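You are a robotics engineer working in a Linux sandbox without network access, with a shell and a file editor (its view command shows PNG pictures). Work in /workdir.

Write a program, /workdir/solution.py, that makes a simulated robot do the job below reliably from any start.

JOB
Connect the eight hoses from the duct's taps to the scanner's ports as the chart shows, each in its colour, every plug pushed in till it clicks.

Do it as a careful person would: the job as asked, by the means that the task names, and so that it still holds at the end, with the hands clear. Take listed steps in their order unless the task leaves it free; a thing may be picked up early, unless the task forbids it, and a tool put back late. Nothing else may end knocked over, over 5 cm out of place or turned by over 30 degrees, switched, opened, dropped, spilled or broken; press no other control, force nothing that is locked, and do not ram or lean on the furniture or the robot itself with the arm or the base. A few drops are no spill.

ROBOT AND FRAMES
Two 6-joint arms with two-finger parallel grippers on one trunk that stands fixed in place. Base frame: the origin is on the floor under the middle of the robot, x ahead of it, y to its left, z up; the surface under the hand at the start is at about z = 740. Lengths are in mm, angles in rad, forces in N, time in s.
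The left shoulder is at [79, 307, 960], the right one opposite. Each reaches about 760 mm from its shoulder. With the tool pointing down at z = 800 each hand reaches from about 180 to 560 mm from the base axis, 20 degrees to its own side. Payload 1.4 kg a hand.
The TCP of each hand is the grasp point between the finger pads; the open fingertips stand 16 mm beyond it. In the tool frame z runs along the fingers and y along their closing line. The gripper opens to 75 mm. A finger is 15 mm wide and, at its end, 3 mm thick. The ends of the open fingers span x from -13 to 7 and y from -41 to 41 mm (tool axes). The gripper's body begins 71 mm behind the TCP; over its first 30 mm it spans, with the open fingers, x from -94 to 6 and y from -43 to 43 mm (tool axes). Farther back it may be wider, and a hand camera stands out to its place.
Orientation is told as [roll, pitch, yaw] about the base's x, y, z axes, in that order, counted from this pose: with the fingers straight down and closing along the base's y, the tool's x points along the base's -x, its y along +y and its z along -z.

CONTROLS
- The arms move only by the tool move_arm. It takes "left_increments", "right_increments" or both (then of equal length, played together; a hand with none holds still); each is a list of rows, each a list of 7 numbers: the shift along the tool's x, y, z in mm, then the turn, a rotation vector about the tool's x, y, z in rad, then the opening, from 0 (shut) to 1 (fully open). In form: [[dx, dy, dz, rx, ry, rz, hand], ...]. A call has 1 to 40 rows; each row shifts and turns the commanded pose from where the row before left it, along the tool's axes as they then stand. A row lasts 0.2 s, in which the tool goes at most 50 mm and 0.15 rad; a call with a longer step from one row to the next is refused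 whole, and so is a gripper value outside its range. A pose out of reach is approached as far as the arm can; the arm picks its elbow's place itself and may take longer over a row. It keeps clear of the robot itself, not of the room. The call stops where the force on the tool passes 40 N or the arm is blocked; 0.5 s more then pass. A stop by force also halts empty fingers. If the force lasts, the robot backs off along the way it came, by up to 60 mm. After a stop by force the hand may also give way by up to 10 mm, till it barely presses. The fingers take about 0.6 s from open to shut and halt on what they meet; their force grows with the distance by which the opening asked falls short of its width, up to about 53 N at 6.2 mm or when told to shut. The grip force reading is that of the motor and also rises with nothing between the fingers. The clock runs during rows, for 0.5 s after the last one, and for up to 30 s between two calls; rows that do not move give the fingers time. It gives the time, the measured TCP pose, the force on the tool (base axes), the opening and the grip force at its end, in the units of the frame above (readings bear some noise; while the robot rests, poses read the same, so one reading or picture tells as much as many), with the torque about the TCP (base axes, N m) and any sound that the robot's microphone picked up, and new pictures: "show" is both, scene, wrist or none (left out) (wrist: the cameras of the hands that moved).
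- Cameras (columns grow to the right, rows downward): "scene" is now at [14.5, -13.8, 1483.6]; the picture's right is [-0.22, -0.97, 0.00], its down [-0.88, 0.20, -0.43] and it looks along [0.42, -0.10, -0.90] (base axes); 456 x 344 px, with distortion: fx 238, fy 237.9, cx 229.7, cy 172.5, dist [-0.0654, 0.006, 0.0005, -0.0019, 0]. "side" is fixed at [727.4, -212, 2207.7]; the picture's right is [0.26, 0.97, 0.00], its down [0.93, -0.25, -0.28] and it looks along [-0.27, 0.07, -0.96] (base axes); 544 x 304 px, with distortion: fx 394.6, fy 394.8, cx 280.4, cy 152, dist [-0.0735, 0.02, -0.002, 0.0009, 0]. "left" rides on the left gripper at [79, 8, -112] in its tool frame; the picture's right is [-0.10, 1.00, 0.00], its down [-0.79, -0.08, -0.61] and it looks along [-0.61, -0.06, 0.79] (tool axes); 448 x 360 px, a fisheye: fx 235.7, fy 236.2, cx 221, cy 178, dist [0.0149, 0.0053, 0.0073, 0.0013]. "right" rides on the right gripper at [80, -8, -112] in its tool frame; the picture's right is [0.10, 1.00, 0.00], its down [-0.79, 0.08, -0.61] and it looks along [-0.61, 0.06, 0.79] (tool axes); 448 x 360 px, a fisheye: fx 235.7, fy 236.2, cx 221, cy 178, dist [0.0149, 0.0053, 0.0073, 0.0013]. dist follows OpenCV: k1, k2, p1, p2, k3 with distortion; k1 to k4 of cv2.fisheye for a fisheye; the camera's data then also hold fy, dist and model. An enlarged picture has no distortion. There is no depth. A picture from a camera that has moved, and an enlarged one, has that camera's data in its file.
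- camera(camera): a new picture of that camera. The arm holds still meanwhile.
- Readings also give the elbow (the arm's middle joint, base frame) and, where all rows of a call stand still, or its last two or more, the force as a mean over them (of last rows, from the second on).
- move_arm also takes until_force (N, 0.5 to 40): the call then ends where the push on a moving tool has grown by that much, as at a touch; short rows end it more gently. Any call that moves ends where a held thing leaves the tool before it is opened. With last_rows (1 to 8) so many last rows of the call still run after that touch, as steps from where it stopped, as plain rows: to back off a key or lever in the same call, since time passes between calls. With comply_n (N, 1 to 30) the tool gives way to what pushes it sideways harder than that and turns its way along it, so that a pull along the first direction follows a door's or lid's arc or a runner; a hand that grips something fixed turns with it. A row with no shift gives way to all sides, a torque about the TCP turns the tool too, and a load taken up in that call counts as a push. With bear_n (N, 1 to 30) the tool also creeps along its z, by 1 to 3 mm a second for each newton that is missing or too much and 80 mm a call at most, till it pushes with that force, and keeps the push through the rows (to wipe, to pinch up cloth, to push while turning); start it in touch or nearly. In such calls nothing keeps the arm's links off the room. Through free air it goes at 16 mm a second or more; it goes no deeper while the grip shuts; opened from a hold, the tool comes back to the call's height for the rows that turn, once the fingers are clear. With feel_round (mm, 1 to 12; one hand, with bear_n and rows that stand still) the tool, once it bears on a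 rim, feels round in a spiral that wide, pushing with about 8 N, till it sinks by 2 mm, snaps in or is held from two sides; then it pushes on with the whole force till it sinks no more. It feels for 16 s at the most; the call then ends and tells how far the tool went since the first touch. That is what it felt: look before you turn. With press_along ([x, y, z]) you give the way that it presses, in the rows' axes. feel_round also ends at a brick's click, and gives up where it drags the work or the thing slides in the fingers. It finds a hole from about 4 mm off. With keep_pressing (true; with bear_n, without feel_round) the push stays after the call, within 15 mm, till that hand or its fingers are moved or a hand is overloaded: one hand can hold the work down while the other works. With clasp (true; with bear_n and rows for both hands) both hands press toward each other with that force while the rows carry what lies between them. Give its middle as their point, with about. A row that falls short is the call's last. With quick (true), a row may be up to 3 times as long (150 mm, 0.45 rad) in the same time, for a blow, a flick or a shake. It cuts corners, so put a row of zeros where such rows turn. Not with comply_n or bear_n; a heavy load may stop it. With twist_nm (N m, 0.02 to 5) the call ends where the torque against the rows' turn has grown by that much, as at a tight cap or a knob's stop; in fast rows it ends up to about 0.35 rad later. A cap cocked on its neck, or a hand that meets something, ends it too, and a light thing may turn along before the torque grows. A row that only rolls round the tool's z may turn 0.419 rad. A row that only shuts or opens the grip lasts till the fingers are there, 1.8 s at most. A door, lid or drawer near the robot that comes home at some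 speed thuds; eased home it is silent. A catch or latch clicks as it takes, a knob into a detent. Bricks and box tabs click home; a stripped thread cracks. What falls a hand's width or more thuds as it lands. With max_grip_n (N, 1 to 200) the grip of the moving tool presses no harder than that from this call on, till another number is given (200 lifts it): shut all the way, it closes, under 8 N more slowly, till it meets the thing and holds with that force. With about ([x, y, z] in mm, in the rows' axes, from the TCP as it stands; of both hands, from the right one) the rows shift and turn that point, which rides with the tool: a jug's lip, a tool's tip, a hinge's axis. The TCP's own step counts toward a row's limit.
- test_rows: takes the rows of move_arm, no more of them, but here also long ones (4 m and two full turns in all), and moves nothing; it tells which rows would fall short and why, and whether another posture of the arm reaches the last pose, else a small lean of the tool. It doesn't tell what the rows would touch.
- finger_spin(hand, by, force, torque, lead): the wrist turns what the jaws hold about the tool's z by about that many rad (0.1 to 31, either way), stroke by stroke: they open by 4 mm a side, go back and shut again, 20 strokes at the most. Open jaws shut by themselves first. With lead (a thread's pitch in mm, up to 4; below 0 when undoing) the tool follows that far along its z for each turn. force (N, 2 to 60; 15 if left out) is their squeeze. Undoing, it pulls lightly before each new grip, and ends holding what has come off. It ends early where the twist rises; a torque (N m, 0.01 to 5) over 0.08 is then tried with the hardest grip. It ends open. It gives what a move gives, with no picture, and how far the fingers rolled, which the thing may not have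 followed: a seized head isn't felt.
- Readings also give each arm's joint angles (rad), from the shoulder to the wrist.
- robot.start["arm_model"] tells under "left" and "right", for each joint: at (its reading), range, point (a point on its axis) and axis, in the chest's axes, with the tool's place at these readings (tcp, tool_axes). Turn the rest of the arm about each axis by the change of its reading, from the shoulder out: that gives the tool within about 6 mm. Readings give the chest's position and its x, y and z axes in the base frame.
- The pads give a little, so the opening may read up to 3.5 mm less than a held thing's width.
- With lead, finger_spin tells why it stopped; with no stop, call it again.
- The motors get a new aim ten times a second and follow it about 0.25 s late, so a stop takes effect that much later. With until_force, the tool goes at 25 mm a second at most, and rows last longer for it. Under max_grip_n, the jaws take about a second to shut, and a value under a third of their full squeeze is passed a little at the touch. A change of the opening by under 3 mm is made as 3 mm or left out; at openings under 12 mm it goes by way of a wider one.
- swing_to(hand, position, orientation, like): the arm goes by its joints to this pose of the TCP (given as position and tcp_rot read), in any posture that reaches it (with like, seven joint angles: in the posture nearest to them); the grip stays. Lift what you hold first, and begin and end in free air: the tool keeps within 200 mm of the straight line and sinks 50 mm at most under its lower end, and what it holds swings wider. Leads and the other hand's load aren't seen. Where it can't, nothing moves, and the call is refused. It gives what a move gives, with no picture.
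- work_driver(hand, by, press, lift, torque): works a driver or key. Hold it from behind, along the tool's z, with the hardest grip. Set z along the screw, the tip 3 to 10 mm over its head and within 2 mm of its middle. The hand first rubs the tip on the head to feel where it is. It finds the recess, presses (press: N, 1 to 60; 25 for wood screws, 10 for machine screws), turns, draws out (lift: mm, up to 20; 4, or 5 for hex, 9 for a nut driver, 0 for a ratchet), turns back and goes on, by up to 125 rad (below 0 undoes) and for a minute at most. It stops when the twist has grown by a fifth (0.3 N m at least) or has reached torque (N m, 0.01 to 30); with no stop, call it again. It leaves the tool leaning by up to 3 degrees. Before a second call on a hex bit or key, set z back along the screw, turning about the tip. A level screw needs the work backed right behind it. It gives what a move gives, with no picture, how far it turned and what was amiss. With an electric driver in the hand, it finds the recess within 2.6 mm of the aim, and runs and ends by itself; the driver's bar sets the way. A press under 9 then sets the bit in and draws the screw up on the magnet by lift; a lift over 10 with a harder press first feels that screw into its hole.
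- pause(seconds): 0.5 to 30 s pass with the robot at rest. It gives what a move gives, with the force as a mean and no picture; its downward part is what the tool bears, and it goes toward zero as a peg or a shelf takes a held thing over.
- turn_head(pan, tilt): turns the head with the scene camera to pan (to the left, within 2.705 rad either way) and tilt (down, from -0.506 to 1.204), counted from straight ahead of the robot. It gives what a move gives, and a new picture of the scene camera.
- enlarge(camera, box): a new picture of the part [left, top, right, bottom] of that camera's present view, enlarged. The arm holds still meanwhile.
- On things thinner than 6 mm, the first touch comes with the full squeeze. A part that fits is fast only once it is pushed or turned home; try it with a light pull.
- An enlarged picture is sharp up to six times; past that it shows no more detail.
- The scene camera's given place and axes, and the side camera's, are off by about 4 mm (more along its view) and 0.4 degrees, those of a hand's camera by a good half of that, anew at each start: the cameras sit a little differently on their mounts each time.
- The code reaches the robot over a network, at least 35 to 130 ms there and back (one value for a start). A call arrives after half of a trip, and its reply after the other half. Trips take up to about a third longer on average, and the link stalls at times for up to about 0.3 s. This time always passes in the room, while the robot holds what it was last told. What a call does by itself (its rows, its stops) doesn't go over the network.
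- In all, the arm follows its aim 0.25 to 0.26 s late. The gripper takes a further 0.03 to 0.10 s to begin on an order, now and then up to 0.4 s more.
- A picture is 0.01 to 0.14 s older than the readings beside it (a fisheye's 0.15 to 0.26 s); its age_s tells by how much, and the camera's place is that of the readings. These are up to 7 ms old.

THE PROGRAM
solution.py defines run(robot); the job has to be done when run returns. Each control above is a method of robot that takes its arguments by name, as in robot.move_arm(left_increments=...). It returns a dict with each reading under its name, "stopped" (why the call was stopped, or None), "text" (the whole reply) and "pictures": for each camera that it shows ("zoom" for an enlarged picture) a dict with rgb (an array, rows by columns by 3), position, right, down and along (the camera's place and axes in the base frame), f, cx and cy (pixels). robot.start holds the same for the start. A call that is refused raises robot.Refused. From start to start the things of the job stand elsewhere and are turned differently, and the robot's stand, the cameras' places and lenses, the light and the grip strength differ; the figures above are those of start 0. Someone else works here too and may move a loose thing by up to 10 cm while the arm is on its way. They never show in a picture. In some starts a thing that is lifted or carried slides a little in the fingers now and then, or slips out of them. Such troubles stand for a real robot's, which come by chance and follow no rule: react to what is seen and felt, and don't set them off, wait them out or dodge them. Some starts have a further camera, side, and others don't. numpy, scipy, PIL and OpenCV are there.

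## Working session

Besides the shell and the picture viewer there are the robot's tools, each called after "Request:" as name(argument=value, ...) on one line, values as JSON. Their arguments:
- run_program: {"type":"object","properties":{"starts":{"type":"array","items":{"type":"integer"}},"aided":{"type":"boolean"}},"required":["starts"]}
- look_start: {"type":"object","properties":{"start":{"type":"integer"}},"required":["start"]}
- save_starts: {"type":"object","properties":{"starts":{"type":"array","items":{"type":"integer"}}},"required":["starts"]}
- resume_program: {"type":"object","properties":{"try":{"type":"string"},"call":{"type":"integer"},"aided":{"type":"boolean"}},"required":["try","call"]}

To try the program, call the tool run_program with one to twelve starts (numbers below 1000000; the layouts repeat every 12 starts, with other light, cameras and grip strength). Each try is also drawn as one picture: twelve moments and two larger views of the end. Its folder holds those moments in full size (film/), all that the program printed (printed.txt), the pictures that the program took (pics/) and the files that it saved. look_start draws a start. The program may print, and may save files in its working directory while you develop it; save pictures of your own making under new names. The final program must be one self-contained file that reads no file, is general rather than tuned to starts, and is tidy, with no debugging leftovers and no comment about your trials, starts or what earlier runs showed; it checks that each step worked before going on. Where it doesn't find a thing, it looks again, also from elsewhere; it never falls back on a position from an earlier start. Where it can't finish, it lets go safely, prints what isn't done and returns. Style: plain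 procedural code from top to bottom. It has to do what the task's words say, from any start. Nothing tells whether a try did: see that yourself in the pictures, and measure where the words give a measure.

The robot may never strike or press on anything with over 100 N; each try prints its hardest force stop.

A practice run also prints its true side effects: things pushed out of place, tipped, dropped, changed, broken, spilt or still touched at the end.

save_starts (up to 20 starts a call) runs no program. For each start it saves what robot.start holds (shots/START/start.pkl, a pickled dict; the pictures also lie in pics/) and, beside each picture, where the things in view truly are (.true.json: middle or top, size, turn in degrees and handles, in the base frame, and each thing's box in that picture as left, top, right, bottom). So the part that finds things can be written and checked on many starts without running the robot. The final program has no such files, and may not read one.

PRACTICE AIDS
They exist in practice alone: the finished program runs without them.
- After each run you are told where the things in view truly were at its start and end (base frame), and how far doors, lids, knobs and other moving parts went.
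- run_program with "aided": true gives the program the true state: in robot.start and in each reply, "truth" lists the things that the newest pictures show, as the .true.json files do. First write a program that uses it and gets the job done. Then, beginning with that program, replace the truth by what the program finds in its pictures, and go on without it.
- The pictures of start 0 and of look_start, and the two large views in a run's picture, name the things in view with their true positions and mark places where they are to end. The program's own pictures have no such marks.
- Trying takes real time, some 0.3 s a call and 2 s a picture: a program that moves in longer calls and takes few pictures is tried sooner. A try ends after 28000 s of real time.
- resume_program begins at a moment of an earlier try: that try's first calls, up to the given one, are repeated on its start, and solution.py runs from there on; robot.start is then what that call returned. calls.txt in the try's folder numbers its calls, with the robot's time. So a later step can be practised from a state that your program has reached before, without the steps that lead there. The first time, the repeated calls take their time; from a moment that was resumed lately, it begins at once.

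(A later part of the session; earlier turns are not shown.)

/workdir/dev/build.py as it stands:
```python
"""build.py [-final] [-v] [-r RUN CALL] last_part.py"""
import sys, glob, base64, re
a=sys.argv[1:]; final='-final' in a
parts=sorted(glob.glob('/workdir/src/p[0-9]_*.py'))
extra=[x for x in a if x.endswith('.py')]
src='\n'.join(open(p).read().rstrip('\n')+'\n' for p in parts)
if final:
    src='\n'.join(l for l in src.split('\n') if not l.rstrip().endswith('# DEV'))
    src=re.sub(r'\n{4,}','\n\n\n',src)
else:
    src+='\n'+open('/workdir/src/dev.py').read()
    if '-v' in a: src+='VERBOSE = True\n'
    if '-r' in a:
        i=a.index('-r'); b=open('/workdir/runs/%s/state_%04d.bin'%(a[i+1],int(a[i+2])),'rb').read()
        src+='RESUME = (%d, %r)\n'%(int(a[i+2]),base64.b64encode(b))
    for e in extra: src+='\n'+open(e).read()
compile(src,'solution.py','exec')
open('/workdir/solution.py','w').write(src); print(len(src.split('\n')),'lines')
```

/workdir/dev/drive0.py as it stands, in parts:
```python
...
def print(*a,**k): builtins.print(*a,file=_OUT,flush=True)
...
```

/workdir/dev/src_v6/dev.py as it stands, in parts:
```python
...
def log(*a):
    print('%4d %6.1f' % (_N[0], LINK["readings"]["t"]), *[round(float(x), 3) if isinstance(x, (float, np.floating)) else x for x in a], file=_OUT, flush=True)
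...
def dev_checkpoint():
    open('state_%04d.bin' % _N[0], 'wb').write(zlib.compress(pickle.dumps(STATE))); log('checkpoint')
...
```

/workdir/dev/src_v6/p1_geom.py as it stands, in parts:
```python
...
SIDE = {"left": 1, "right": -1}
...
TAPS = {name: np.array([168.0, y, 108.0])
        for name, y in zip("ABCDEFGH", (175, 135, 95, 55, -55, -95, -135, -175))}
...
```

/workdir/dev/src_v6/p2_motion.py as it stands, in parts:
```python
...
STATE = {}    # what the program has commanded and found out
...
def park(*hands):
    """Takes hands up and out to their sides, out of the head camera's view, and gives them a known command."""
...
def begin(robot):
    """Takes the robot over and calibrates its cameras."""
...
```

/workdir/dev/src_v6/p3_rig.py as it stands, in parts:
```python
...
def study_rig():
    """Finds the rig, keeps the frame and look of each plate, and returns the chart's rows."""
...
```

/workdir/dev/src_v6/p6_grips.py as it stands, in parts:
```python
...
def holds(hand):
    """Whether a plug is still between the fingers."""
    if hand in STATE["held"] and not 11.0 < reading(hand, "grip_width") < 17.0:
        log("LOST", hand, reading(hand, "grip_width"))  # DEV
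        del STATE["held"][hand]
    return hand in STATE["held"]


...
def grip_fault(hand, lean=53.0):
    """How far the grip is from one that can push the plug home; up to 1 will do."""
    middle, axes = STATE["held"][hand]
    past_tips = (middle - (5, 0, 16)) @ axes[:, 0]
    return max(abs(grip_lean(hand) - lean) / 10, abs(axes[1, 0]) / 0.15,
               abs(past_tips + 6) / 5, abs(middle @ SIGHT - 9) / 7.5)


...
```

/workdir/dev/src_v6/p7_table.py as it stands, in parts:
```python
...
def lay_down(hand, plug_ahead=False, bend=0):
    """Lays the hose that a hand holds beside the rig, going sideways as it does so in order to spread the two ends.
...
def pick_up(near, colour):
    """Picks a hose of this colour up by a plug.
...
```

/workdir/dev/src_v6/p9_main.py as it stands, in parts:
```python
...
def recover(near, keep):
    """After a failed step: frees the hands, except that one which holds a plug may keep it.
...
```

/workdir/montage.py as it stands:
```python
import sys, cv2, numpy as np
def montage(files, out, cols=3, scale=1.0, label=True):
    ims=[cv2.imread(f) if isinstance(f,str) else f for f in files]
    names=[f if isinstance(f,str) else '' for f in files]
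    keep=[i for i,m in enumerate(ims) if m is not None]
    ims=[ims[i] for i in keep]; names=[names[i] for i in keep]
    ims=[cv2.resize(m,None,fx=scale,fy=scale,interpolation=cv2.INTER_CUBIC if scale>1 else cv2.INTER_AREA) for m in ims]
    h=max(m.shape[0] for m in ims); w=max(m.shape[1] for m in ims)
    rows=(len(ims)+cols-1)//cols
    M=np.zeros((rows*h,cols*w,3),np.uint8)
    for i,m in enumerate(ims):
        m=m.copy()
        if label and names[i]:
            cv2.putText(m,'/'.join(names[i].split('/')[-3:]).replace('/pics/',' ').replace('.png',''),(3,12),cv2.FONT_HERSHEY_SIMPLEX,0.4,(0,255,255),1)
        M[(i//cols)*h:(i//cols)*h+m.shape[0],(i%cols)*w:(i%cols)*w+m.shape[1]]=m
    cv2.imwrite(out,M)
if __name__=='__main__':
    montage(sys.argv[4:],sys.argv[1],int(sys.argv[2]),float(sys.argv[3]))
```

Request:
run_program(starts=[72,73,74,75,76,77,78,79,80,81,82,83])

```text
start 72: the program ran to its end; ended at 1274 s after 801 calls; force stops 1, the hardest at 40 N; side effects: none; picture: runs/060_start72/film.png
truly, at the start (base frame, mm): red test hose middle [361.0, 207.0, 744.0]; red hose plug middle [313.0, 116.0, 747.0], turned 165.0 degrees; red hose plug middle [354.0, 104.0, 747.0], turned 164.0 degrees; red test hose middle [519.0, 147.0, 744.0]; red hose plug middle [442.0, 79.0, 747.0], turned 143.0 degrees; red hose plug middle [476.0, 54.0, 747.0], turned 143.0 degrees; red test hose middle [452.0, 288.0, 744.0]; red hose plug middle [477.0, 189.0, 747.0], turned -153.0 degrees; red hose plug middle [516.0, 208.0, 747.0], turned -153.0 degrees; red test hose middle [552.0, 238.0, 745.0]; red hose plug middle [591.0, 142.0, 747.0], turned -147.0 degrees; red hose plug middle [630.0, 171.0, 747.0], turned -143.0 degrees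; blue test hose middle [347.0, -593.0, 744.0]; blue hose plug middle [300.0, -502.0, 747.0], turned 16.0 degrees; blue hose plug middle [340.0, -490.0, 747.0], turned 16.0 degrees; blue test hose middle [416.0, -480.0, 744.0]
truly, at the end (base frame, mm): red test hose middle [476.0, -86.0, 865.0]; red hose plug middle [387.0, -45.0, 791.0], turned -19.0 degrees; red hose plug middle [555.0, -95.0, 856.0], turned 45.0 degrees; red test hose middle [457.0, -6.0, 909.0]; red hose plug middle [555.0, -15.0, 856.0], turned 53.0 degrees; red hose plug middle [387.0, -3.0, 790.0], turned -77.0 degrees; red test hose middle [463.0, -113.0, 902.0]; red hose plug middle [555.0, -55.0, 856.0], turned 58.0 degrees; red hose plug middle [387.0, -171.0, 790.0], turned -71.0 degrees; red test hose middle [469.0, -36.0, 904.0]; red hose plug middle [555.0, 25.0, 856.0], turned 66.0 degrees; red hose plug middle [387.0, -87.0, 790.0], turned -67.0 degrees; blue test hose middle [464.0, -187.0, 901.0]; blue hose plug middle [387.0, -129.0, 790.0], turned 48.0 degrees; blue hose plug middle [555.0, -245.0, 856.0], turned 123.0 degrees; blue test hose middle [463.0, -241.0, 903.0]
blue hose from H to 6: a plug slipped out
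All eight hoses are connected.

start 73: the program ran to its end; ended at 1297 s after 850 calls; force stops 1, the hardest at 40 N; side effects: none; picture: runs/060_start73/film.png
truly, at the start (base frame, mm): red test hose middle [323.0, 267.0, 744.0]; red hose plug middle [306.0, 166.0, 747.0], turned -178.0 degrees; red hose plug middle [348.0, 167.0, 747.0], turned -178.0 degrees; red test hose middle [431.0, 150.0, 748.0]; red hose plug middle [451.0, 53.0, 747.0], turned -163.0 degrees; red hose plug middle [492.0, 66.0, 747.0], turned -163.0 degrees; red test hose middle [465.0, 238.0, 744.0]; red hose plug middle [420.0, 146.0, 747.0], turned 166.0 degrees; red hose plug middle [461.0, 136.0, 747.0], turned 166.0 degrees; red test hose middle [696.0, 234.0, 744.0]; red hose plug middle [644.0, 146.0, 747.0], turned 161.0 degrees; red hose plug middle [683.0, 132.0, 747.0], turned 161.0 degrees; blue test hose middle [315.0, -522.0, 746.0]; blue hose plug middle [296.0, -422.0, 747.0], turned 0.0 degrees; blue hose plug middle [329.0, -421.0, 747.0], turned 3.0 degrees; blue test hose middle [366.0, -503.0, 744.0]
truly, at the end (base frame, mm): red test hose middle [474.0, -91.0, 878.0]; red hose plug middle [387.0, -45.0, 790.0], turned -20.0 degrees; red hose plug middle [555.0, -95.0, 856.0], turned 47.0 degrees; red test hose middle [464.0, -107.0, 903.0]; red hose plug middle [555.0, -55.0, 856.0], turned 86.0 degrees; red hose plug middle [388.0, -170.0, 790.0], turned -62.0 degrees; red test hose middle [458.0, -2.0, 910.0]; red hose plug middle [555.0, -15.0, 856.0], turned 54.0 degrees; red hose plug middle [387.0, -3.0, 790.0], turned -76.0 degrees; red test hose middle [484.0, -48.0, 884.0]; red hose plug middle [387.0, -87.0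, 790.0], turned -24.0 degrees; red hose plug middle [555.0, 25.0, 856.0], turned 69.0 degrees; blue test hose middle [477.0, -215.0, 862.0]; blue hose plug middle [387.0, -255.0, 790.0], turned -165.0 degrees; blue hose plug middle [555.0, -205.0, 856.0], turned 140.0 degrees; blue test hose middle [460.0, -187.0, 901.0]
red hose from C to 5: the plug is not where it was seen
red hose from C to 5: the plug is not where it was seen
blue hose from H to 6: no blue hose can be taken
blue hose from H to 6: no blue hose can be taken
blue hose from H to 6: no blue hose can be taken
All eight hoses are connected.

start 74: the program ran to its end; ended at 1751 s after 1288 calls; force stops 0; side effects: none; picture: runs/060_start74/film.png
truly, at the start (base frame, mm): red test hose middle [264.0, 233.0, 744.0]; red hose plug middle [202.0, 151.0, 747.0], turned 155.0 degrees; red hose plug middle [240.0, 133.0, 747.0], turned 155.0 degrees; red test hose middle [360.0, 273.0, 744.0]; red hose plug middle [290.0, 198.0, 747.0], turned 149.0 degrees; red hose plug middle [326.0, 176.0, 747.0], turned 149.0 degrees; red test hose middle [427.0, 160.0, 744.0]; red hose plug middle [362.0, 84.0, 747.0], turned 145.0 degrees; red hose plug middle [396.0, 60.0, 747.0], turned 145.0 degrees; red test hose middle [513.0, 234.0, 744.0]; red hose plug middle [455.0, 149.0, 747.0], turned 157.0 degrees; red hose plug middle [494.0, 133.0, 747.0], turned 157.0 degrees; blue test hose middle [208.0, -518.0, 745.0]; blue hose plug middle [209.0, -422.0, 749.0], turned -176.0 degrees; blue hose plug middle [272.0, -443.0, 752.0], turned 134.0 degrees; blue test hose middle [294.0, -470.0, 744.0]
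truly, at the end (base frame, mm): red test hose middle [383.0, -69.0, 868.0]; red hose plug middle [287.0, -121.0, 790.0], turned 1.0 degrees; red hose plug middle [455.0, -5.0, 856.0], turned 58.0 degrees; red test hose middle [387.0, -38.0, 861.0]; red hose plug middle [287.0, 5.0, 790.0], turned -9.0 degrees; red hose plug middle [455.0, -45.0, 856.0], turned 44.0 degrees; red test hose middle [370.0, 13.0, 905.0]; red hose plug middle [455.0, 75.0, 856.0], turned 65.0 degrees; red hose plug middle [288.0, -37.0, 790.0], turned -62.0 degrees; red test hose middle [365.0, 38.0, 908.0]; red hose plug middle [455.0, 35.0, 856.0], turned 61.0 degrees; red hose plug middle [287.0, 47.0, 790.0], turned -1.0 degrees; blue test hose middle [356.0, -245.0, 910.0]; blue hose plug middle [287.0, -247.0, 790.0], turned 52.0 degrees; blue hose plug middle [455.0, -235.0, 856.0], turned -44.0 degrees; blue test hose middle [381.0, -133.0, 889.0]
red hose from B to 1: the pin does not find hole 1
red hose from B to 1: the pin does not find hole 1
All eight hoses are connected.

start 75: the program ran to its end; ended at 1143 s after 714 calls; force stops 0; side effects: none; picture: runs/060_start75/film.png
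truly, at the start (base frame, mm): red test hose middle [278.0, 264.0, 744.0]; red hose plug middle [293.0, 163.0, 747.0], turned -159.0 degrees; red hose plug middle [332.0, 177.0, 747.0], turned -160.0 degrees; red test hose middle [415.0, 199.0, 744.0]; red hose plug middle [451.0, 103.0, 747.0], turned -147.0 degrees; red hose plug middle [486.0, 125.0, 747.0], turned -147.0 degrees; red test hose middle [495.0, 337.0, 744.0]; red hose plug middle [464.0, 240.0, 747.0], turned 175.0 degrees; red hose plug middle [506.0, 234.0, 747.0], turned 175.0 degrees; red test hose middle [563.0, 312.0, 744.0]; red hose plug middle [563.0, 211.0, 747.0], turned -169.0 degrees; blue test hose middle [344.0, -445.0, 744.0]; blue hose plug middle [299.0, -353.0, 747.0], turned 14.0 degrees; blue hose plug middle [340.0, -343.0, 747.0], turned 14.0 degrees; blue test hose middle [460.0, -414.0, 744.0]; blue hose plug middle [389.0, -340.0, 747.0], turned 32.0 degrees
truly, at the end (base frame, mm): red test hose middle [482.0, -81.0, 878.0]; red hose plug middle [387.0, -121.0, 790.0], turned -27.0 degrees; red hose plug middle [555.0, -5.0, 856.0], turned 59.0 degrees; red test hose middle [478.0, 0.0, 899.0]; red hose plug middle [387.0, -37.0, 790.0], turned -17.0 degrees; red hose plug middle [555.0, 75.0, 856.0], turned 66.0 degrees; red test hose middle [456.0, -7.0, 902.0]; red hose plug middle [555.0, -45.0, 856.0], turned 42.0 degrees; red hose plug middle [387.0, 5.0, 790.0], turned -76.0 degrees; red test hose middle [459.0, 47.0, 910.0]; red hose plug middle [555.0, 35.0, 856.0], turned 49.0 degrees; red hose plug middle [387.0, 47.0, 790.0], turned -77.0 degrees; blue test hose middle [464.0, -179.0, 905.0]; blue hose plug middle [555.0, -155.0, 856.0], turned 135.0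 degrees; blue hose plug middle [387.0, -205.0, 790.0], turned -101.0 degrees; blue test hose middle [468.0, -131.0, 902.0]
All eight hoses are connected.

start 76: the program ran to its end; ended at 1136 s after 714 calls; force stops 2, the hardest at 40 N; side effects: none; picture: runs/060_start76/film.png
truly, at the start (base frame, mm): red test hose middle [457.0, 271.0, 745.0]; red hose plug middle [406.0, 182.0, 747.0], turned 162.0 degrees; red hose plug middle [446.0, 168.0, 747.0], turned 163.0 degrees; red test hose middle [298.0, 310.0, 744.0]; red hose plug middle [279.0, 209.0, 747.0], turned -179.0 degrees; red hose plug middle [321.0, 210.0, 747.0], turned -179.0 degrees; red test hose middle [499.0, 329.0, 744.0]; red hose plug middle [488.0, 227.0, 747.0], turned -174.0 degrees; red hose plug middle [532.0, 232.0, 747.0], turned -173.0 degrees; red test hose middle [646.0, 302.0, 744.0]; red hose plug middle [637.0, 199.0, 747.0], turned -173.0 degrees; red hose plug middle [679.0, 204.0, 747.0], turned -173.0 degrees; blue test hose middle [276.0, -393.0, 744.0]; blue hose plug middle [312.0, -297.0, 747.0], turned -32.0 degrees; blue hose plug middle [348.0, -319.0, 747.0], turned -32.0 degrees; blue test hose middle [389.0, -457.0, 744.0]
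truly, at the end (base frame, mm): red test hose middle [468.0, -17.0, 903.0]; red hose plug middle [555.0, 45.0, 856.0], turned 59.0 degrees; red hose plug middle [387.0, -71.0, 790.0], turned -64.0 degrees; red test hose middle [462.0, 43.0, 906.0]; red hose plug middle [555.0, 5.0, 856.0], turned 42.0 degrees; red hose plug middle [387.0, 55.0, 790.0], turned -66.0 degrees; red test hose middle [476.0, 67.0, 869.0]; red hose plug middle [387.0, 97.0, 790.0], turned -17.0 degrees; red hose plug middle [555.0, 85.0, 856.0], turned 52.0 degrees; red test hose middle [466.0, 65.0, 905.0]; red hose plug middle [555.0, 125.0, 856.0], turned 70.0 degrees; red hose plug middle [388.0, 13.0, 790.0], turned -69.0 degrees; blue test hose middle [461.0, -107.0, 903.0]; blue hose plug middle [555.0, -105.0, 856.0], turned 137.0 degrees; blue hose plug middle [387.0, -155.0, 790.0], turned -116.0 degrees; blue test hose middle [470.0, -76.0, 903.0]
blue hose from H to 6: a plug slipped out
All eight hoses are connected.

start 77: the program ran to its end; ended at 6069 s after 3746 calls; force stops 1, the hardest at 40 N; side effects: none; picture: runs/060_start77/film.png
truly, at the start (base frame, mm): red test hose middle [294.0, 253.0, 744.0]; red hose plug middle [237.0, 167.0, 747.0], turned 158.0 degrees; red hose plug middle [276.0, 152.0, 747.0], turned 158.0 degrees; red test hose middle [404.0, 171.0, 744.0]; red hose plug middle [370.0, 85.0, 747.0], turned 152.0 degrees; red hose plug middle [407.0, 66.0, 747.0], turned 152.0 degrees; red test hose middle [428.0, 284.0, 744.0]; red hose plug middle [438.0, 182.0, 747.0], turned -162.0 degrees; red hose plug middle [478.0, 194.0, 747.0], turned -162.0 degrees; red test hose middle [598.0, 185.0, 744.0]; red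 hose plug middle [571.0, 85.0, 747.0], turned 177.0 degrees; red hose plug middle [613.0, 83.0, 747.0], turned 177.0 degrees; blue test hose middle [310.0, -503.0, 744.0]; blue hose plug middle [243.0, -428.0, 747.0], turned 34.0 degrees; blue hose plug middle [278.0, -404.0, 747.0], turned 34.0 degrees; blue test hose middle [408.0, -584.0, 744.0]
truly, at the end (base frame, mm): red test hose middle [427.0, -87.0, 865.0]; red hose plug middle [338.0, -45.0, 790.0], turned -13.0 degrees; red hose plug middle [505.0, -95.0, 856.0], turned 42.0 degrees; red test hose middle [412.0, -30.0, 899.0]; red hose plug middle [505.0, -15.0, 856.0], turned -94.0 degrees; red hose plug middle [337.0, -3.0, 790.0], turned 111.0 degrees; red test hose middle [431.0, -123.0, 870.0]; red hose plug middle [337.0, -171.0, 790.0], turned -12.0 degrees; red hose plug middle [505.0, -55.0, 856.0], turned 56.0 degrees; red test hose middle [412.0, -30.0, 903.0]; red hose plug middle [505.0, 25.0, 856.0], turned 61.0 degrees; red hose plug middle [337.0, -87.0, 791.0], turned -68.0 degrees; blue test hose middle [431.0, -267.0, 869.0]; blue hose plug middle [337.0, -213.0, 790.0], turned 139.0 degrees; blue hose plug middle [505.0, -325.0, 856.0], turned 24.0 degrees; blue test hose middle [422.0, -191.0, 877.0]
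e hose from G to 8: the fingers do not get down to the plug
blue hose from G to 8: the fingers do not get down to the plug
blue hose from G to 8: the fingers do not get down to the plug
blue hose from G to 8: the fingers do not get down to the plug
blue hose from G to 8: the fingers do not get down to the plug
blue hose from G to 8: the fingers do not get down to the plug
blue hose from G to 8: the fingers do not get down to the plug
blue hose from G to 8: the fingers do not get down to the plug
blue hose from G to 8: the fingers do not get down to the plug
blue hose from G to 8: the fingers do not get down to the plug
blue hose from H to 6: the fingers do not get down to the plug
blue hose from H to 6: the fingers do not get down to the plug
blue hose from H to 6: the fingers do not get down to the plug
blue hose from H to 6: the fingers do not get down to the plug
blue hose from H to 6: the fingers do not get down to the plug
blue hose from H to 6: the fingers do not get down to the plug
blue hose from H to 6: the fingers do not get down to the plug
blue hose from E to 7: the fingers do not get down to the plug
blue hose from E to 7: the fingers do not get down to the plug
blue hose from E to 7: the fingers do not get down to the plug
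blue hose from E to 7: the fingers do not get down to the plug
blue hose from E to 7: the fingers do not get down to the plug
blue hose from E to 7: the fingers do not get down to the plug
blue hose from E to 7: the fingers do not get down to the plug
blue hose from E to 7: the fingers do not get down to the plug
blue hose from E to 7: the fingers do not get down to the plug
blue hose from E to 7: the fingers do not get down to the plug
blue hose from E to 7: the fingers do not get down to the plug
blue hose from G to 8: the fingers do not get down to the plug
blue hose from G to 8: the fingers do not get down to the plug
blue hose from G to 8: the fingers do not get down to the plug
blue hose from G to 8: the fingers do not get down to the plug
blue hose from G to 8: the fingers do not get down to the plug
blue hose from G to 8: the fingers do not get down to the plug
blue hose from G to 8: the fingers do not get down to the plug
blue hose from G to 8: the fingers do not get down to the plug
blue hose from G to 8: the fingers do not get down to the plug
blue hose from G to 8: the fingers do not get down to the plug
blue hose from G to 8: the fingers do not get down to the plug
Not done: no plug has clicked into 7, 8, E, G

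start 78: the program ran to its end; ended at 1298 s after 837 calls; force stops 0; side effects: none; picture: runs/060_start78/film.png
truly, at the start (base frame, mm): red test hose middle [303.0, 443.0, 744.0]; red hose plug middle [297.0, 340.0, 747.0], turned -171.0 degrees; red hose plug middle [339.0, 347.0, 747.0], turned -171.0 degrees; red test hose middle [425.0, 326.0, 744.0]; red hose plug middle [461.0, 230.0, 747.0], turned -148.0 degrees; red hose plug middle [497.0, 253.0, 747.0], turned -148.0 degrees; red test hose middle [488.0, 448.0, 744.0]; red hose plug middle [476.0, 346.0, 747.0], turned -175.0 degrees; red hose plug middle [517.0, 350.0, 747.0], turned -175.0 degrees; red test hose middle [574.0, 366.0, 744.0]; red hose plug middle [599.0, 267.0, 747.0], turned -154.0 degrees; red hose plug middle [637.0, 285.0, 747.0], turned -154.0 degrees; blue test hose middle [320.0, -392.0, 745.0]; blue hose plug middle [304.0, -290.0, 747.0], turned -2.0 degrees; blue hose plug middle [349.0, -293.0, 747.0], turned -4.0 degrees; blue test hose middle [367.0, -350.0, 744.0]
truly, at the end (base frame, mm): red test hose middle [461.0, 129.0, 908.0]; red hose plug middle [555.0, 105.0, 856.0], turned 42.0 degrees; red hose plug middle [387.0, 155.0, 790.0], turned -77.0 degrees; red test hose middle [467.0, 168.0, 903.0]; red hose plug middle [555.0, 185.0, 856.0], turned 19.0 degrees; red hose plug middle [387.0, 197.0, 790.0], turned -18.0 degrees; red test hose middle [468.0, 84.0, 903.0]; red hose plug middle [555.0, 145.0, 856.0], turned 59.0 degrees; red hose plug middle [387.0, 29.0, 790.0], turned -78.0 degrees; red test hose middle [461.0, 165.0, 904.0]; red hose plug middle [555.0, 225.0, 856.0], turned 71.0 degrees; red hose plug middle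 [387.0, 113.0, 790.0], turned -78.0 degrees; blue test hose middle [462.0, -33.0, 906.0]; blue hose plug middle [555.0, -5.0, 856.0], turned 136.0 degrees; blue hose plug middle [387.0, -55.0, 790.0], turned -101.0 degrees; blue test hose middle [465.0, 15.0, 903.0]
red hose from C to 5: a plug slipped out
All eight hoses are connected.

start 79: the program ran to its end; ended at 1609 s after 1083 calls; force stops 1, the hardest at 40 N; side effects: none; picture: runs/060_start79/film.png
truly, at the start (base frame, mm): red test hose middle [260.0, 332.0, 744.0]; red hose plug middle [263.0, 229.0, 747.0], turned -167.0 degrees; red hose plug middle [303.0, 239.0, 747.0], turned -167.0 degrees; red test hose middle [375.0, 316.0, 744.0]; red hose plug middle [351.0, 216.0, 747.0], turned 178.0 degrees; red hose plug middle [393.0, 215.0, 747.0], turned 178.0 degrees; red test hose middle [454.0, 234.0, 744.0]; red hose plug middle [414.0, 139.0, 747.0], turned 169.0 degrees; red hose plug middle [456.0, 132.0, 747.0], turned 169.0 degrees; red test hose middle [515.0, 313.0, 744.0]; red hose plug middle [516.0, 210.0, 747.0], turned -167.0 degrees; red hose plug middle [557.0, 219.0, 747.0], turned -167.0 degrees; blue test hose middle [224.0, -438.0, 744.0]; blue hose plug middle [258.0, -342.0, 747.0], turned -31.0 degrees; blue hose plug middle [294.0, -363.0, 747.0], turned -31.0 degrees; blue test hose middle [377.0, -428.0, 744.0]
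truly, at the end (base frame, mm): red test hose middle [428.0, 22.0, 864.0]; red hose plug middle [337.0, 47.0, 790.0], turned -9.0 degrees; red hose plug middle [505.0, 35.0, 856.0], turned 51.0 degrees; red test hose middle [426.0, -35.0, 862.0]; red hose plug middle [337.0, 5.0, 790.0], turned -10.0 degrees; red hose plug middle [505.0, -45.0, 856.0], turned 44.0 degrees; red test hose middle [438.0, -90.0, 888.0]; red hose plug middle [505.0, -5.0, 856.0], turned 56.0 degrees; red hose plug middle [338.0, -121.0, 790.0], turned 97.0 degrees; red test hose middle [412.0, 20.0, 903.0]; red hose plug middle [505.0, 75.0, 856.0], turned 64.0 degrees; red hose plug middle [337.0, -37.0, 790.0], turned -73.0 degrees; blue test hose middle [424.0, -161.0, 865.0]; blue hose plug middle [337.0, -205.0, 790.0], turned -161.0 degrees; blue hose plug middle [505.0, -155.0, 856.0], turned 139.0 degrees; blue test hose middle [424.0, -229.0, 860.0]
blue hose from G to 8: the pin does not find hole G
blue hose from G to 8: the hand is held back
All eight hoses are connected.

start 80: the program ran to its end; ended at 1174 s after 769 calls; force stops 3, the hardest at 46 N; side effects: none; picture: runs/060_start80/film.png
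truly, at the start (base frame, mm): red test hose middle [343.0, 268.0, 744.0]; red hose plug middle [354.0, 166.0, 747.0], turned -161.0 degrees; red hose plug middle [394.0, 180.0, 747.0], turned -162.0 degrees; red test hose middle [275.0, 331.0, 744.0]; red hose plug middle [233.0, 238.0, 747.0], turned 167.0 degrees; red hose plug middle [272.0, 227.0, 747.0], turned 169.0 degrees; red test hose middle [425.0, 356.0, 744.0]; red hose plug middle [390.0, 259.0, 747.0], turned 172.0 degrees; red hose plug middle [432.0, 253.0, 747.0], turned 172.0 degrees; red test hose middle [530.0, 309.0, 744.0]; red hose plug middle [578.0, 218.0, 747.0], turned -163.0 degrees; blue test hose middle [189.0, -433.0, 744.0]; blue hose plug middle [189.0, -331.0, 747.0], turned -12.0 degrees; blue hose plug middle [230.0, -339.0, 747.0], turned -12.0 degrees; blue test hose middle [293.0, -434.0, 744.0]; blue hose plug middle [280.0, -332.0, 747.0], turned -5.0 degrees
truly, at the end (base frame, mm): red test hose middle [365.0, 44.0, 908.0]; red hose plug middle [455.0, 5.0, 856.0], turned 40.0 degrees; red hose plug middle [287.0, 55.0, 790.0], turned -59.0 degrees; red test hose middle [382.0, 81.0, 859.0]; red hose plug middle [287.0, 97.0, 790.0], turned -3.0 degrees; red hose plug middle [455.0, 85.0, 856.0], turned 49.0 degrees; red test hose middle [385.0, -15.0, 875.0]; red hose plug middle [288.0, -71.0, 790.0], turned 9.0 degrees; red hose plug middle [455.0, 45.0, 856.0], turned 48.0 degrees; red test hose middle [361.0, 71.0, 904.0]; red hose plug middle [455.0, 125.0, 856.0], turned 62.0 degrees; red hose plug middle [288.0, 14.0, 790.0], turned -58.0 degrees; blue test hose middle [379.0, -175.0, 874.0]; blue hose plug middle [287.0, -197.0, 790.0], turned -174.0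 degrees; blue hose plug middle [455.0, -185.0, 856.0], turned 125.0 degrees; blue test hose middle [362.0, -135.0, 907.0]
All eight hoses are connected.

start 81: the program ran to its end; ended at 1314 s after 783 calls; force stops 1, the hardest at 40 N; side effects: none; picture: runs/060_start81/film.png
truly, at the start (base frame, mm): red test hose middle [294.0, 406.0, 744.0]; red hose plug middle [300.0, 303.0, 747.0], turned -165.0 degrees; red hose plug middle [341.0, 314.0, 747.0], turned -165.0 degrees; red test hose middle [413.0, 427.0, 744.0]; red hose plug middle [401.0, 325.0, 747.0], turned -175.0 degrees; red hose plug middle [443.0, 329.0, 747.0], turned -175.0 degrees; red test hose middle [533.0, 333.0, 748.0]; red hose plug middle [467.0, 262.0, 748.0], turned -48.0 degrees; red hose plug middle [495.0, 241.0, 747.0], turned -18.0 degrees; red test hose middle [579.0, 315.0, 744.0]; red hose plug middle [622.0, 224.0, 747.0], turned -142.0 degrees; red hose plug middle [656.0, 244.0, 747.0], turned -143.0 degrees; blue test hose middle [373.0, -323.0, 744.0]; blue hose plug middle [308.0, -244.0, 747.0], turned 29.0 degrees; blue hose plug middle [344.0, -224.0, 747.0], turned 28.0 degrees; blue test hose middle [409.0, -424.0, 746.0]
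truly, at the end (base frame, mm): red test hose middle [477.0, 63.0, 861.0]; red hose plug middle [387.0, 105.0, 790.0], turned -19.0 degrees; red hose plug middle [555.0, 55.0, 856.0], turned 41.0 degrees; red test hose middle [463.0, 39.0, 902.0]; red hose plug middle [555.0, 95.0, 856.0], turned 56.0 degrees; red hose plug middle [387.0, -21.0, 790.0], turned -72.0 degrees; red test hose middle [478.0, 115.0, 868.0]; red hose plug middle [555.0, 175.0, 856.0], turned 178.0 degrees; red hose plug middle [388.0, 63.0, 790.0], turned 108.0 degrees; red test hose middle [476.0, 115.0, 869.0]; red hose plug middle [387.0, 147.0, 790.0], turned -18.0 degrees; red hose plug middle [555.0, 135.0, 856.0], turned 49.0 degrees; blue test hose middle [463.0, -83.0, 907.0]; blue hose plug middle [555.0, -55.0, 856.0], turned 141.0 degrees; blue hose plug middle [387.0, -105.0, 790.0], turned -108.0 degrees; blue test hose middle [465.0, -33.0, 905.0]
All eight hoses are connected.

start 82: the program ran to its end; ended at 1235 s after 788 calls; force stops 0; side effects: none; picture: runs/060_start82/film.png
truly, at the start (base frame, mm): red test hose middle [354.0, 208.0, 744.0]; red hose plug middle [292.0, 126.0, 747.0], turned 155.0 degrees; red hose plug middle [330.0, 108.0, 747.0], turned 155.0 degrees; red test hose middle [440.0, 205.0, 744.0]; red hose plug middle [451.0, 104.0, 747.0], turned -165.0 degrees; red hose plug middle [492.0, 115.0, 747.0], turned -165.0 degrees; red test hose middle [478.0, 297.0, 744.0]; red hose plug middle [473.0, 194.0, 747.0], turned -171.0 degrees; red hose plug middle [515.0, 201.0, 747.0], turned -171.0 degrees; red test hose middle [672.0, 297.0, 744.0]; red hose plug middle [620.0, 208.0, 747.0], turned 162.0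 degrees; red hose plug middle [660.0, 195.0, 747.0], turned 162.0 degrees; blue test hose middle [324.0, -531.0, 745.0]; blue hose plug middle [305.0, -429.0, 747.0], turned 0.0 degrees; blue hose plug middle [354.0, -432.0, 747.0], turned -5.0 degrees; blue test hose middle [507.0, -394.0, 744.0]
truly, at the end (base frame, mm): red test hose middle [476.0, -35.0, 861.0]; red hose plug middle [387.0, 5.0, 790.0], turned -15.0 degrees; red hose plug middle [555.0, -45.0, 856.0], turned 38.0 degrees; red test hose middle [458.0, 46.0, 909.0]; red hose plug middle [555.0, 35.0, 856.0], turned 46.0 degrees; red hose plug middle [387.0, 47.0, 790.0], turned -59.0 degrees; red test hose middle [480.0, -79.0, 879.0]; red hose plug middle [387.0, -121.0, 790.0], turned -20.0 degrees; red hose plug middle [555.0, -5.0, 856.0], turned 51.0 degrees; red test hose middle [468.0, 17.0, 903.0]; red hose plug middle [555.0, 75.0, 856.0], turned 60.0 degrees; red hose plug middle [387.0, -37.0, 790.0], turned -85.0 degrees; blue test hose middle [463.0, -171.0, 906.0]; blue hose plug middle [555.0, -155.0, 856.0], turned 134.0 degrees; blue hose plug middle [387.0, -205.0, 790.0], turned -117.0 degrees; blue test hose middle [455.0, -244.0, 909.0]
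All eight hoses are connected.

start 83: the program ran to its end; ended at 1279 s after 787 calls; force stops 1, the hardest at 40 N; side effects: none; picture: runs/060_start83/film.png
truly, at the start (base frame, mm): red test hose middle [379.0, 439.0, 744.0]; red hose plug middle [371.0, 337.0, 747.0], turned -173.0 degrees; red hose plug middle [412.0, 342.0, 747.0], turned -173.0 degrees; red test hose middle [461.0, 373.0, 745.0]; red hose plug middle [415.0, 280.0, 747.0], turned 167.0 degrees; red hose plug middle [463.0, 270.0, 747.0], turned 169.0 degrees; red test hose middle [549.0, 285.0, 749.0]; red hose plug middle [514.0, 185.0, 747.0], turned -172.0 degrees; red hose plug middle [556.0, 191.0, 747.0], turned -172.0 degrees; red test hose middle [516.0, 362.0, 745.0]; red hose plug middle [550.0, 265.0, 747.0], turned -147.0 degrees; red hose plug middle [591.0, 290.0, 747.0], turned -146.0 degrees; blue test hose middle [352.0, -345.0, 744.0]; blue hose plug middle [345.0, -243.0, 747.0], turned -8.0 degrees; blue hose plug middle [386.0, -248.0, 747.0], turned -8.0 degrees; blue test hose middle [446.0, -393.0, 744.0]
truly, at the end (base frame, mm): red test hose middle [514.0, 87.0, 908.0]; red hose plug middle [605.0, 55.0, 856.0], turned 45.0 degrees; red hose plug middle [437.0, 105.0, 790.0], turned -77.0 degrees; red test hose middle [527.0, 21.0, 901.0]; red hose plug middle [605.0, 95.0, 856.0], turned 67.0 degrees; red hose plug middle [438.0, -21.0, 790.0], turned -22.0 degrees; red test hose middle [501.0, 136.0, 906.0]; red hose plug middle [605.0, 135.0, 856.0], turned 57.0 degrees; red hose plug middle [437.0, 147.0, 790.0], turned -15.0 degrees; red test hose middle [513.0, 116.0, 904.0]; red hose plug middle [605.0, 175.0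, 856.0], turned 71.0 degrees; red hose plug middle [437.0, 63.0, 790.0], turned -76.0 degrees; blue test hose middle [514.0, -79.0, 907.0]; blue hose plug middle [605.0, -55.0, 856.0], turned 132.0 degrees; blue hose plug middle [437.0, -105.0, 790.0], turned -119.0 degrees; blue test hose middle [519.0, -32.0, 903.0]
All eight hoses are connected.
```

```bash
cd /workdir; md5sum solution.py; uniq -c runs/060_start77/printed.txt; ls runs/060_start77 | head; ls runs/060_start77/pics | wc -l; ls runs/060_start77/film; awk '$3=="s" && $4=="turn_head"{printf "%s ", $1}' runs/060_start77/calls.txt
```

```text
2cf70bde6fc77c4d935845f60c382220  solution.py
      1 red hose from B to 1: the hand is held back
     10 blue hose from E to 7: the fingers do not get down to the plug
      1 blue hose from E to 7: an arm was held up
     11 blue hose from G to 8: the fingers do not get down to the plug
      7 blue hose from H to 6: the fingers do not get down to the plug
     11 blue hose from E to 7: the fingers do not get down to the plug
     11 blue hose from G to 8: the fingers do not get down to the plug
      1 Not done: no plug has clicked into 7, 8, E, G
calls.txt
film
film.png
pics
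printed.txt
solution.py
2542
00_0s.png
01_2675s.png
02_3677s.png
03_4312s.png
04_4801s.png
05_5029s.png
06_5323s.png
07_5535s.png
08_5710s.png
09_5833s.png
10_5947s.png
11_6069s.png
8 14 91 177 476 497 579 609 639 660 681 702 735 765 786 816 846 867 888 909 930 951 972 993 1014 1044 1074 1095 1116 1137 1158 1179 1209 1239 1269 1287 1441 1462 1492 1522 1543 1564 1594 1615 1645 1675 1696 1726 1747 1768 1798 1828 1849 1880 1910 1931 1952 1982 2012 2033 2054 2075 2105 2135 2165 2186 2207 2228 2258 2295 2325 2346 2375 2474 2495 2516 2537 2567 2597 2618 2639 2660 2681 2702 2732 2762 2792 2813 2844 2875 2905 2926 2947 2978 2999 3020 3041 3062 3092 3113 3134 3155 3185 3215 3245 3266 3287 3317 3347 3377 3398 3419 3440 3461 3482 3503 3534 3564 3585 3615 3645 3666 3696 3717 
```

View /workdir/runs/060_start77/film.png

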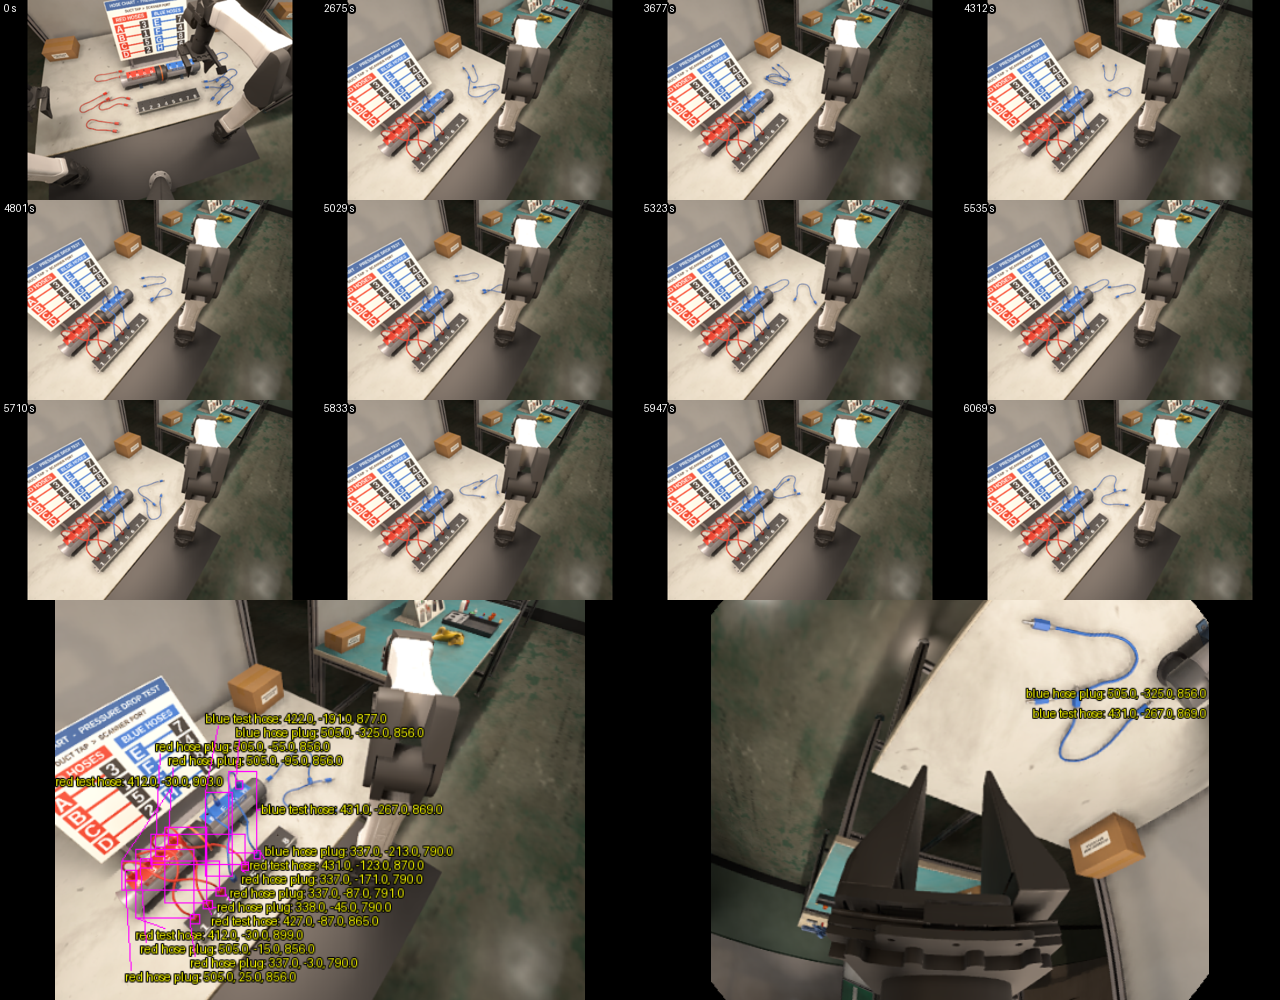

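```bash
cd /workdir; cat > dev/e40.py <<'E'
def run(robot):
    begin(robot)
    park(*SIDE)
    STATE["chart"] = sorted(study_rig(), key=lambda row: (row[2] != "red", abs(TAPS[row[0]][1])))
    dev_checkpoint()
    for k in range(3):
        try:
            pick_up("right", "blue")
            if holds("right"): log("GOT", grip_fault("right")); lay_down("right")
        except Trouble as trouble:
            log("TROUBLE", trouble); recover("right", False)
E
python3 dev/build.py -v dev/e40.py
```

```text
2001 lines
```

Request:
run_program(starts=[77])

```text
start 77: the program ran to its end; ended at 129 s after 92 calls; force stops 0; side effects: none; picture: runs/061_start77/film.png
truly, at the start (base frame, mm): red test hose middle [294.0, 253.0, 744.0]; red hose plug middle [237.0, 167.0, 747.0], turned 158.0 degrees; red hose plug middle [276.0, 152.0, 747.0], turned 158.0 degrees; red test hose middle [404.0, 171.0, 744.0]; red hose plug middle [370.0, 85.0, 747.0], turned 152.0 degrees; red hose plug middle [407.0, 66.0, 747.0], turned 152.0 degrees; red test hose middle [428.0, 284.0, 744.0]; red hose plug middle [438.0, 182.0, 747.0], turned -162.0 degrees; red hose plug middle [478.0, 194.0, 747.0], turned -162.0 degrees; red test hose middle [598.0, 185.0, 744.0]; red hose plug middle [571.0, 85.0, 747.0], turned 177.0 degrees; red hose plug middle [613.0, 83.0, 747.0], turned 177.0 degrees; blue test hose middle [310.0, -503.0, 744.0]; blue hose plug middle [243.0, -428.0, 747.0], turned 34.0 degrees; blue hose plug middle [278.0, -404.0, 747.0], turned 34.0 degrees; blue test hose middle [408.0, -584.0, 744.0]
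truly, at the end (base frame, mm): red test hose middle [294.0, 253.0, 744.0]; red hose plug middle [237.0, 167.0, 747.0], turned 158.0 degrees; red hose plug middle [276.0, 152.0, 747.0], turned 158.0 degrees; red test hose middle [404.0, 171.0, 744.0]; red hose plug middle [370.0, 85.0, 747.0], turned 152.0 degrees; red hose plug middle [407.0, 66.0, 747.0], turned 152.0 degrees; red test hose middle [428.0, 284.0, 744.0]; red hose plug middle [438.0, 182.0, 747.0], turned -162.0 degrees; red hose plug middle [478.0, 194.0, 747.0], turned -162.0 degrees; red test hose middle [598.0, 185.0, 744.0]; red hose plug middle [571.0, 85.0, 747.0], turned 177.0 degrees; red hose plug middle [613.0, 83.0, 747.0], turned 177.0 degrees; blue test hose middle [447.0, -545.0, 753.0]; blue hose plug middle [499.0, -463.0, 747.0], turned 146.0 degrees; blue hose plug middle [551.0, -547.0, 752.0], turned 83.0 degrees; blue test hose middle [409.0, -584.0, 744.0]
```

```bash
cd /workdir; cp dev/final_v6.py solution.py; cut -c1-180 runs/061_start77/out.txt | head -90; grep -h "mount" runs/05[49]_start*/out.txt | cut -c13-60 | sort | awk '{print $2,$3,$4,$5,$6}' | column -c 200
```

```text
   2    2.2 mount left [ 0.63  0.56 -1.25] [0.9  1.   1.12]
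   3    2.2 mount right [-1.3  -1.13  8.72] [0.93 0.99 1.09]
   6    7.7   swung left [-0. -4.  4.  3.  1.  2.]
   7    8.5   swung right [-1. -9. 11. -4.  2.  2.]
   8    9.8 rig score 0.221 [ 336. -144.  740.]
  10    9.8 scanner holes [0.92 0.9  0.88 0.89 0.86 0.88 0.9  0.87]
  10    9.8    fit 1.001 0.246 [0.08 0.02 0.05 0.08 0.05 0.02 0.03 0.05]
  11    9.8 red holes [0.89 0.89 0.89 0.89]
  11    9.8    fit 0.998 0.134 [0.01 0.01 0.02 0.02]
  12    9.8 blue holes [0.88 0.91 0.92 0.89]
  12    9.8    fit 0.995 0.144 [0.02 0.03 0.01 0.01]
  13    9.8 chart [0.98 0.97 0.95 0.99 0.98 0.96 0.98 0.97 0.97 0.96 0.99 0.95 0.98 0.89 0.95 0.95]
  13    9.8 checkpoint
  18   12.3 choices (245 -424 b123 s-6 o33: 1.3) (280 -401 b124 s-6 o33: 7.1) (359 -397 b79 s-6 o33: 7.9) (332 -478 b111 s-12 o33: 9.0) (400 -406 b79 s12 o33: 10.7)
  21   23.8 lying r [ 237. -432.  739.] pin 5.6 y -8.7 dep 88.2 th 54.6 side -5.6 roll 0 mis 0.00 q 0.00 w 50.0
  23   26.4 lying r [ 239. -432.  740.] pin 6.5 y 0.2 dep 31.0 th 56.3 side -6.3 roll -3 mis 0.00 q 0.00 w 33.0
  26   31.0   feel 3.1 [-0.2 -0.1 -0.1] 747.9
  27   31.0 lying r [ 239. -432.  740.] pin 8.6 y 0.5 dep 19.5 th 54.3 side -5.6 roll -4 mis 0.00 q 0.00 w 33.0
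  30   35.8   feel 3.1 [ 0.2  0.4 -0.1] 747.0
  31   35.8 lying r [ 239. -432.  740.] pin 8.2 y 0.4 dep 18.7 th 57.5 side -6.6 roll -3 mis 0.00 q 0.00 w 33.0
  34   40.4   feel 3.1 [-0.2  0.2 -0.1] 746.3
  35   40.4 lying r [ 240. -432.  740.] pin 5.0 y 1.1 dep 18.6 th 60.1 side -5.9 roll -3 mis 0.00 q 0.00 w 33.0
  38   45.1   feel 3.2 [-0.1  0.1 -0.1] 745.9
  39   45.1 lying r [ 240. -432.  740.] pin 11.5 y -1.5 dep 17.6 th 63.6 side -5.8 roll -4 mis 0.00 q 0.00 w 33.0
  39   45.1 TROUBLE the fingers do not get down to the plug
  43   53.1   swung right [-2.  3. -0. -0. -2.  1.]
  48   54.2 choices (245 -424 b123 s-6 o33: 3.9) (280 -401 b124 s-6 o33: 6.7) (360 -395 b75 s-6 o33: 7.4) (400 -406 b80 s12 o33: 10.1)
  51   66.9 lying r [ 237. -432.  739.] pin 5.3 y -9.9 dep 89.2 th 54.4 side -5.4 roll 0 mis 0.00 q 0.00 w 50.0
  53   69.4 lying r [ 239. -432.  740.] pin 7.0 y -0.1 dep 30.8 th 56.2 side -6.4 roll -3 mis 0.00 q 0.00 w 33.0
  56   74.0   feel 3.1 [-0.2 -0.1 -0.2] 747.8
  57   74.0 lying r [ 239. -432.  740.] pin 7.9 y 0.3 dep 19.3 th 55.1 side -5.5 roll -4 mis 0.00 q 0.00 w 33.0
  60   78.5   feel 3.2 [-0.1  0.  -0. ] 747.1
  61   78.5 lying r [ 239. -432.  740.] pin 10.3 y 0.7 dep 18.9 th 58.0 side -6.4 roll -3 mis 0.00 q 0.00 w 33.0
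  64   83.1   feel 3.2 [-0.   0.  -0.2] 746.3
  65   83.1 lying r [ 240. -432.  740.] pin 9.8 y -0.2 dep 18.2 th 61.3 side -5.7 roll -3 mis 0.00 q 0.00 w 33.0
  68   87.8   feel 3.1 [-0.1 -0.1 -0.1] 745.9
  69   87.8 lying r [ 240. -432.  739.] pin 7.8 y -0.3 dep 18.4 th 63.1 side -6.0 roll -3 mis 0.00 q 0.00 w 33.0
  69   87.8 TROUBLE the fingers do not get down to the plug
  73   95.7   swung right [-1. -0. -3.  1. -1. -3.]
  78   96.8 choices (245 -424 b124 s-6 o33: 6.4) (280 -401 b124 s-6 o33: 6.9) (360 -396 b75 s-6 o33: 7.6) (400 -406 b79 s12 o33: 10.2)
  78   96.8 hose at [ 286. -496.  747.] 300 10 0.197
  78   96.8 spot (385, 140) -1
  84  114.0   feel 4.5 [-0.1  0.1 -0.2] 740.4
  86  115.1 pinched 3.7 [-6.17 -2.62 -7.07] elbow 1.963bash: column: command not found
```

```bash
cd /workdir; cat > tmp/mo.py <<'E'
import glob,re,numpy as np
seen={}
for f in sorted(glob.glob('/workdir/runs/0[4-6]*_start*/out.txt')):
    s=int(f.split('start')[1].split('/')[0])
    for l in open(f):
        m=re.search(r'^\s*(\d+).*mount (\w+) \[([^\]]*)\]',l)
        if m: seen[s,m.group(2)]=(int(m.group(1)),np.array(m.group(3).split(),float))
E=np.array([v[1] for v in seen.values()]); print(len(E),E.mean(0),E.std(0))
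for k,v in sorted(seen.items(),key=lambda kv:-np.linalg.norm(kv[1][1]))[:14]: print(k,v)
print([k for k,v in seen.items() if v[0]>3])
E
python3 tmp/mo.py; ls runs/061_start77/pics | head; python3 montage.py tmp/m.png 2 1.4 $(ls runs/061_start77/pics/*.png | grep -E "/00[23]_")
```

```text
100 [-1.2891  0.2427  1.6568] [2.05409693 1.57715558 2.3841476 ]
(50, 'right') (3, array([-6.12,  0.68,  6.43]))
(77, 'right') (3, array([-1.3 , -1.13,  8.72]))
(9, 'left') (2, array([-5.52, -1.34,  6.76]))
(53, 'right') (3, array([ 0.55, -1.28,  8.4 ]))
(49, 'right') (3, array([-5.92, -0.61,  4.52]))
(70, 'left') (2, array([-3.78, -1.38,  5.92]))
(60, 'right') (3, array([-3.74,  1.43,  5.57]))
(46, 'left') (2, array([-1.57, -1.32,  6.3 ]))
(71, 'right') (3, array([-4.3 ,  1.96,  4.32]))
(48, 'right') (3, array([-3.41,  1.99,  5.02]))
(41, 'left') (2, array([-5.12,  2.93,  1.78]))
(51, 'left') (2, array([-5.69,  1.02,  2.03]))
(43, 'left') (2, array([-4.11,  0.54,  4.22]))
(3, 'left') (2, array([-3.33,  0.93,  4.79]))
[(5, 'right'), (41, 'right'), (65, 'right')]
000_left.json
000_left.png
000_right.json
000_right.png
000_scene.json
000_scene.png
000_side.json
000_side.png
002_zoom.json
002_zoom.png
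```

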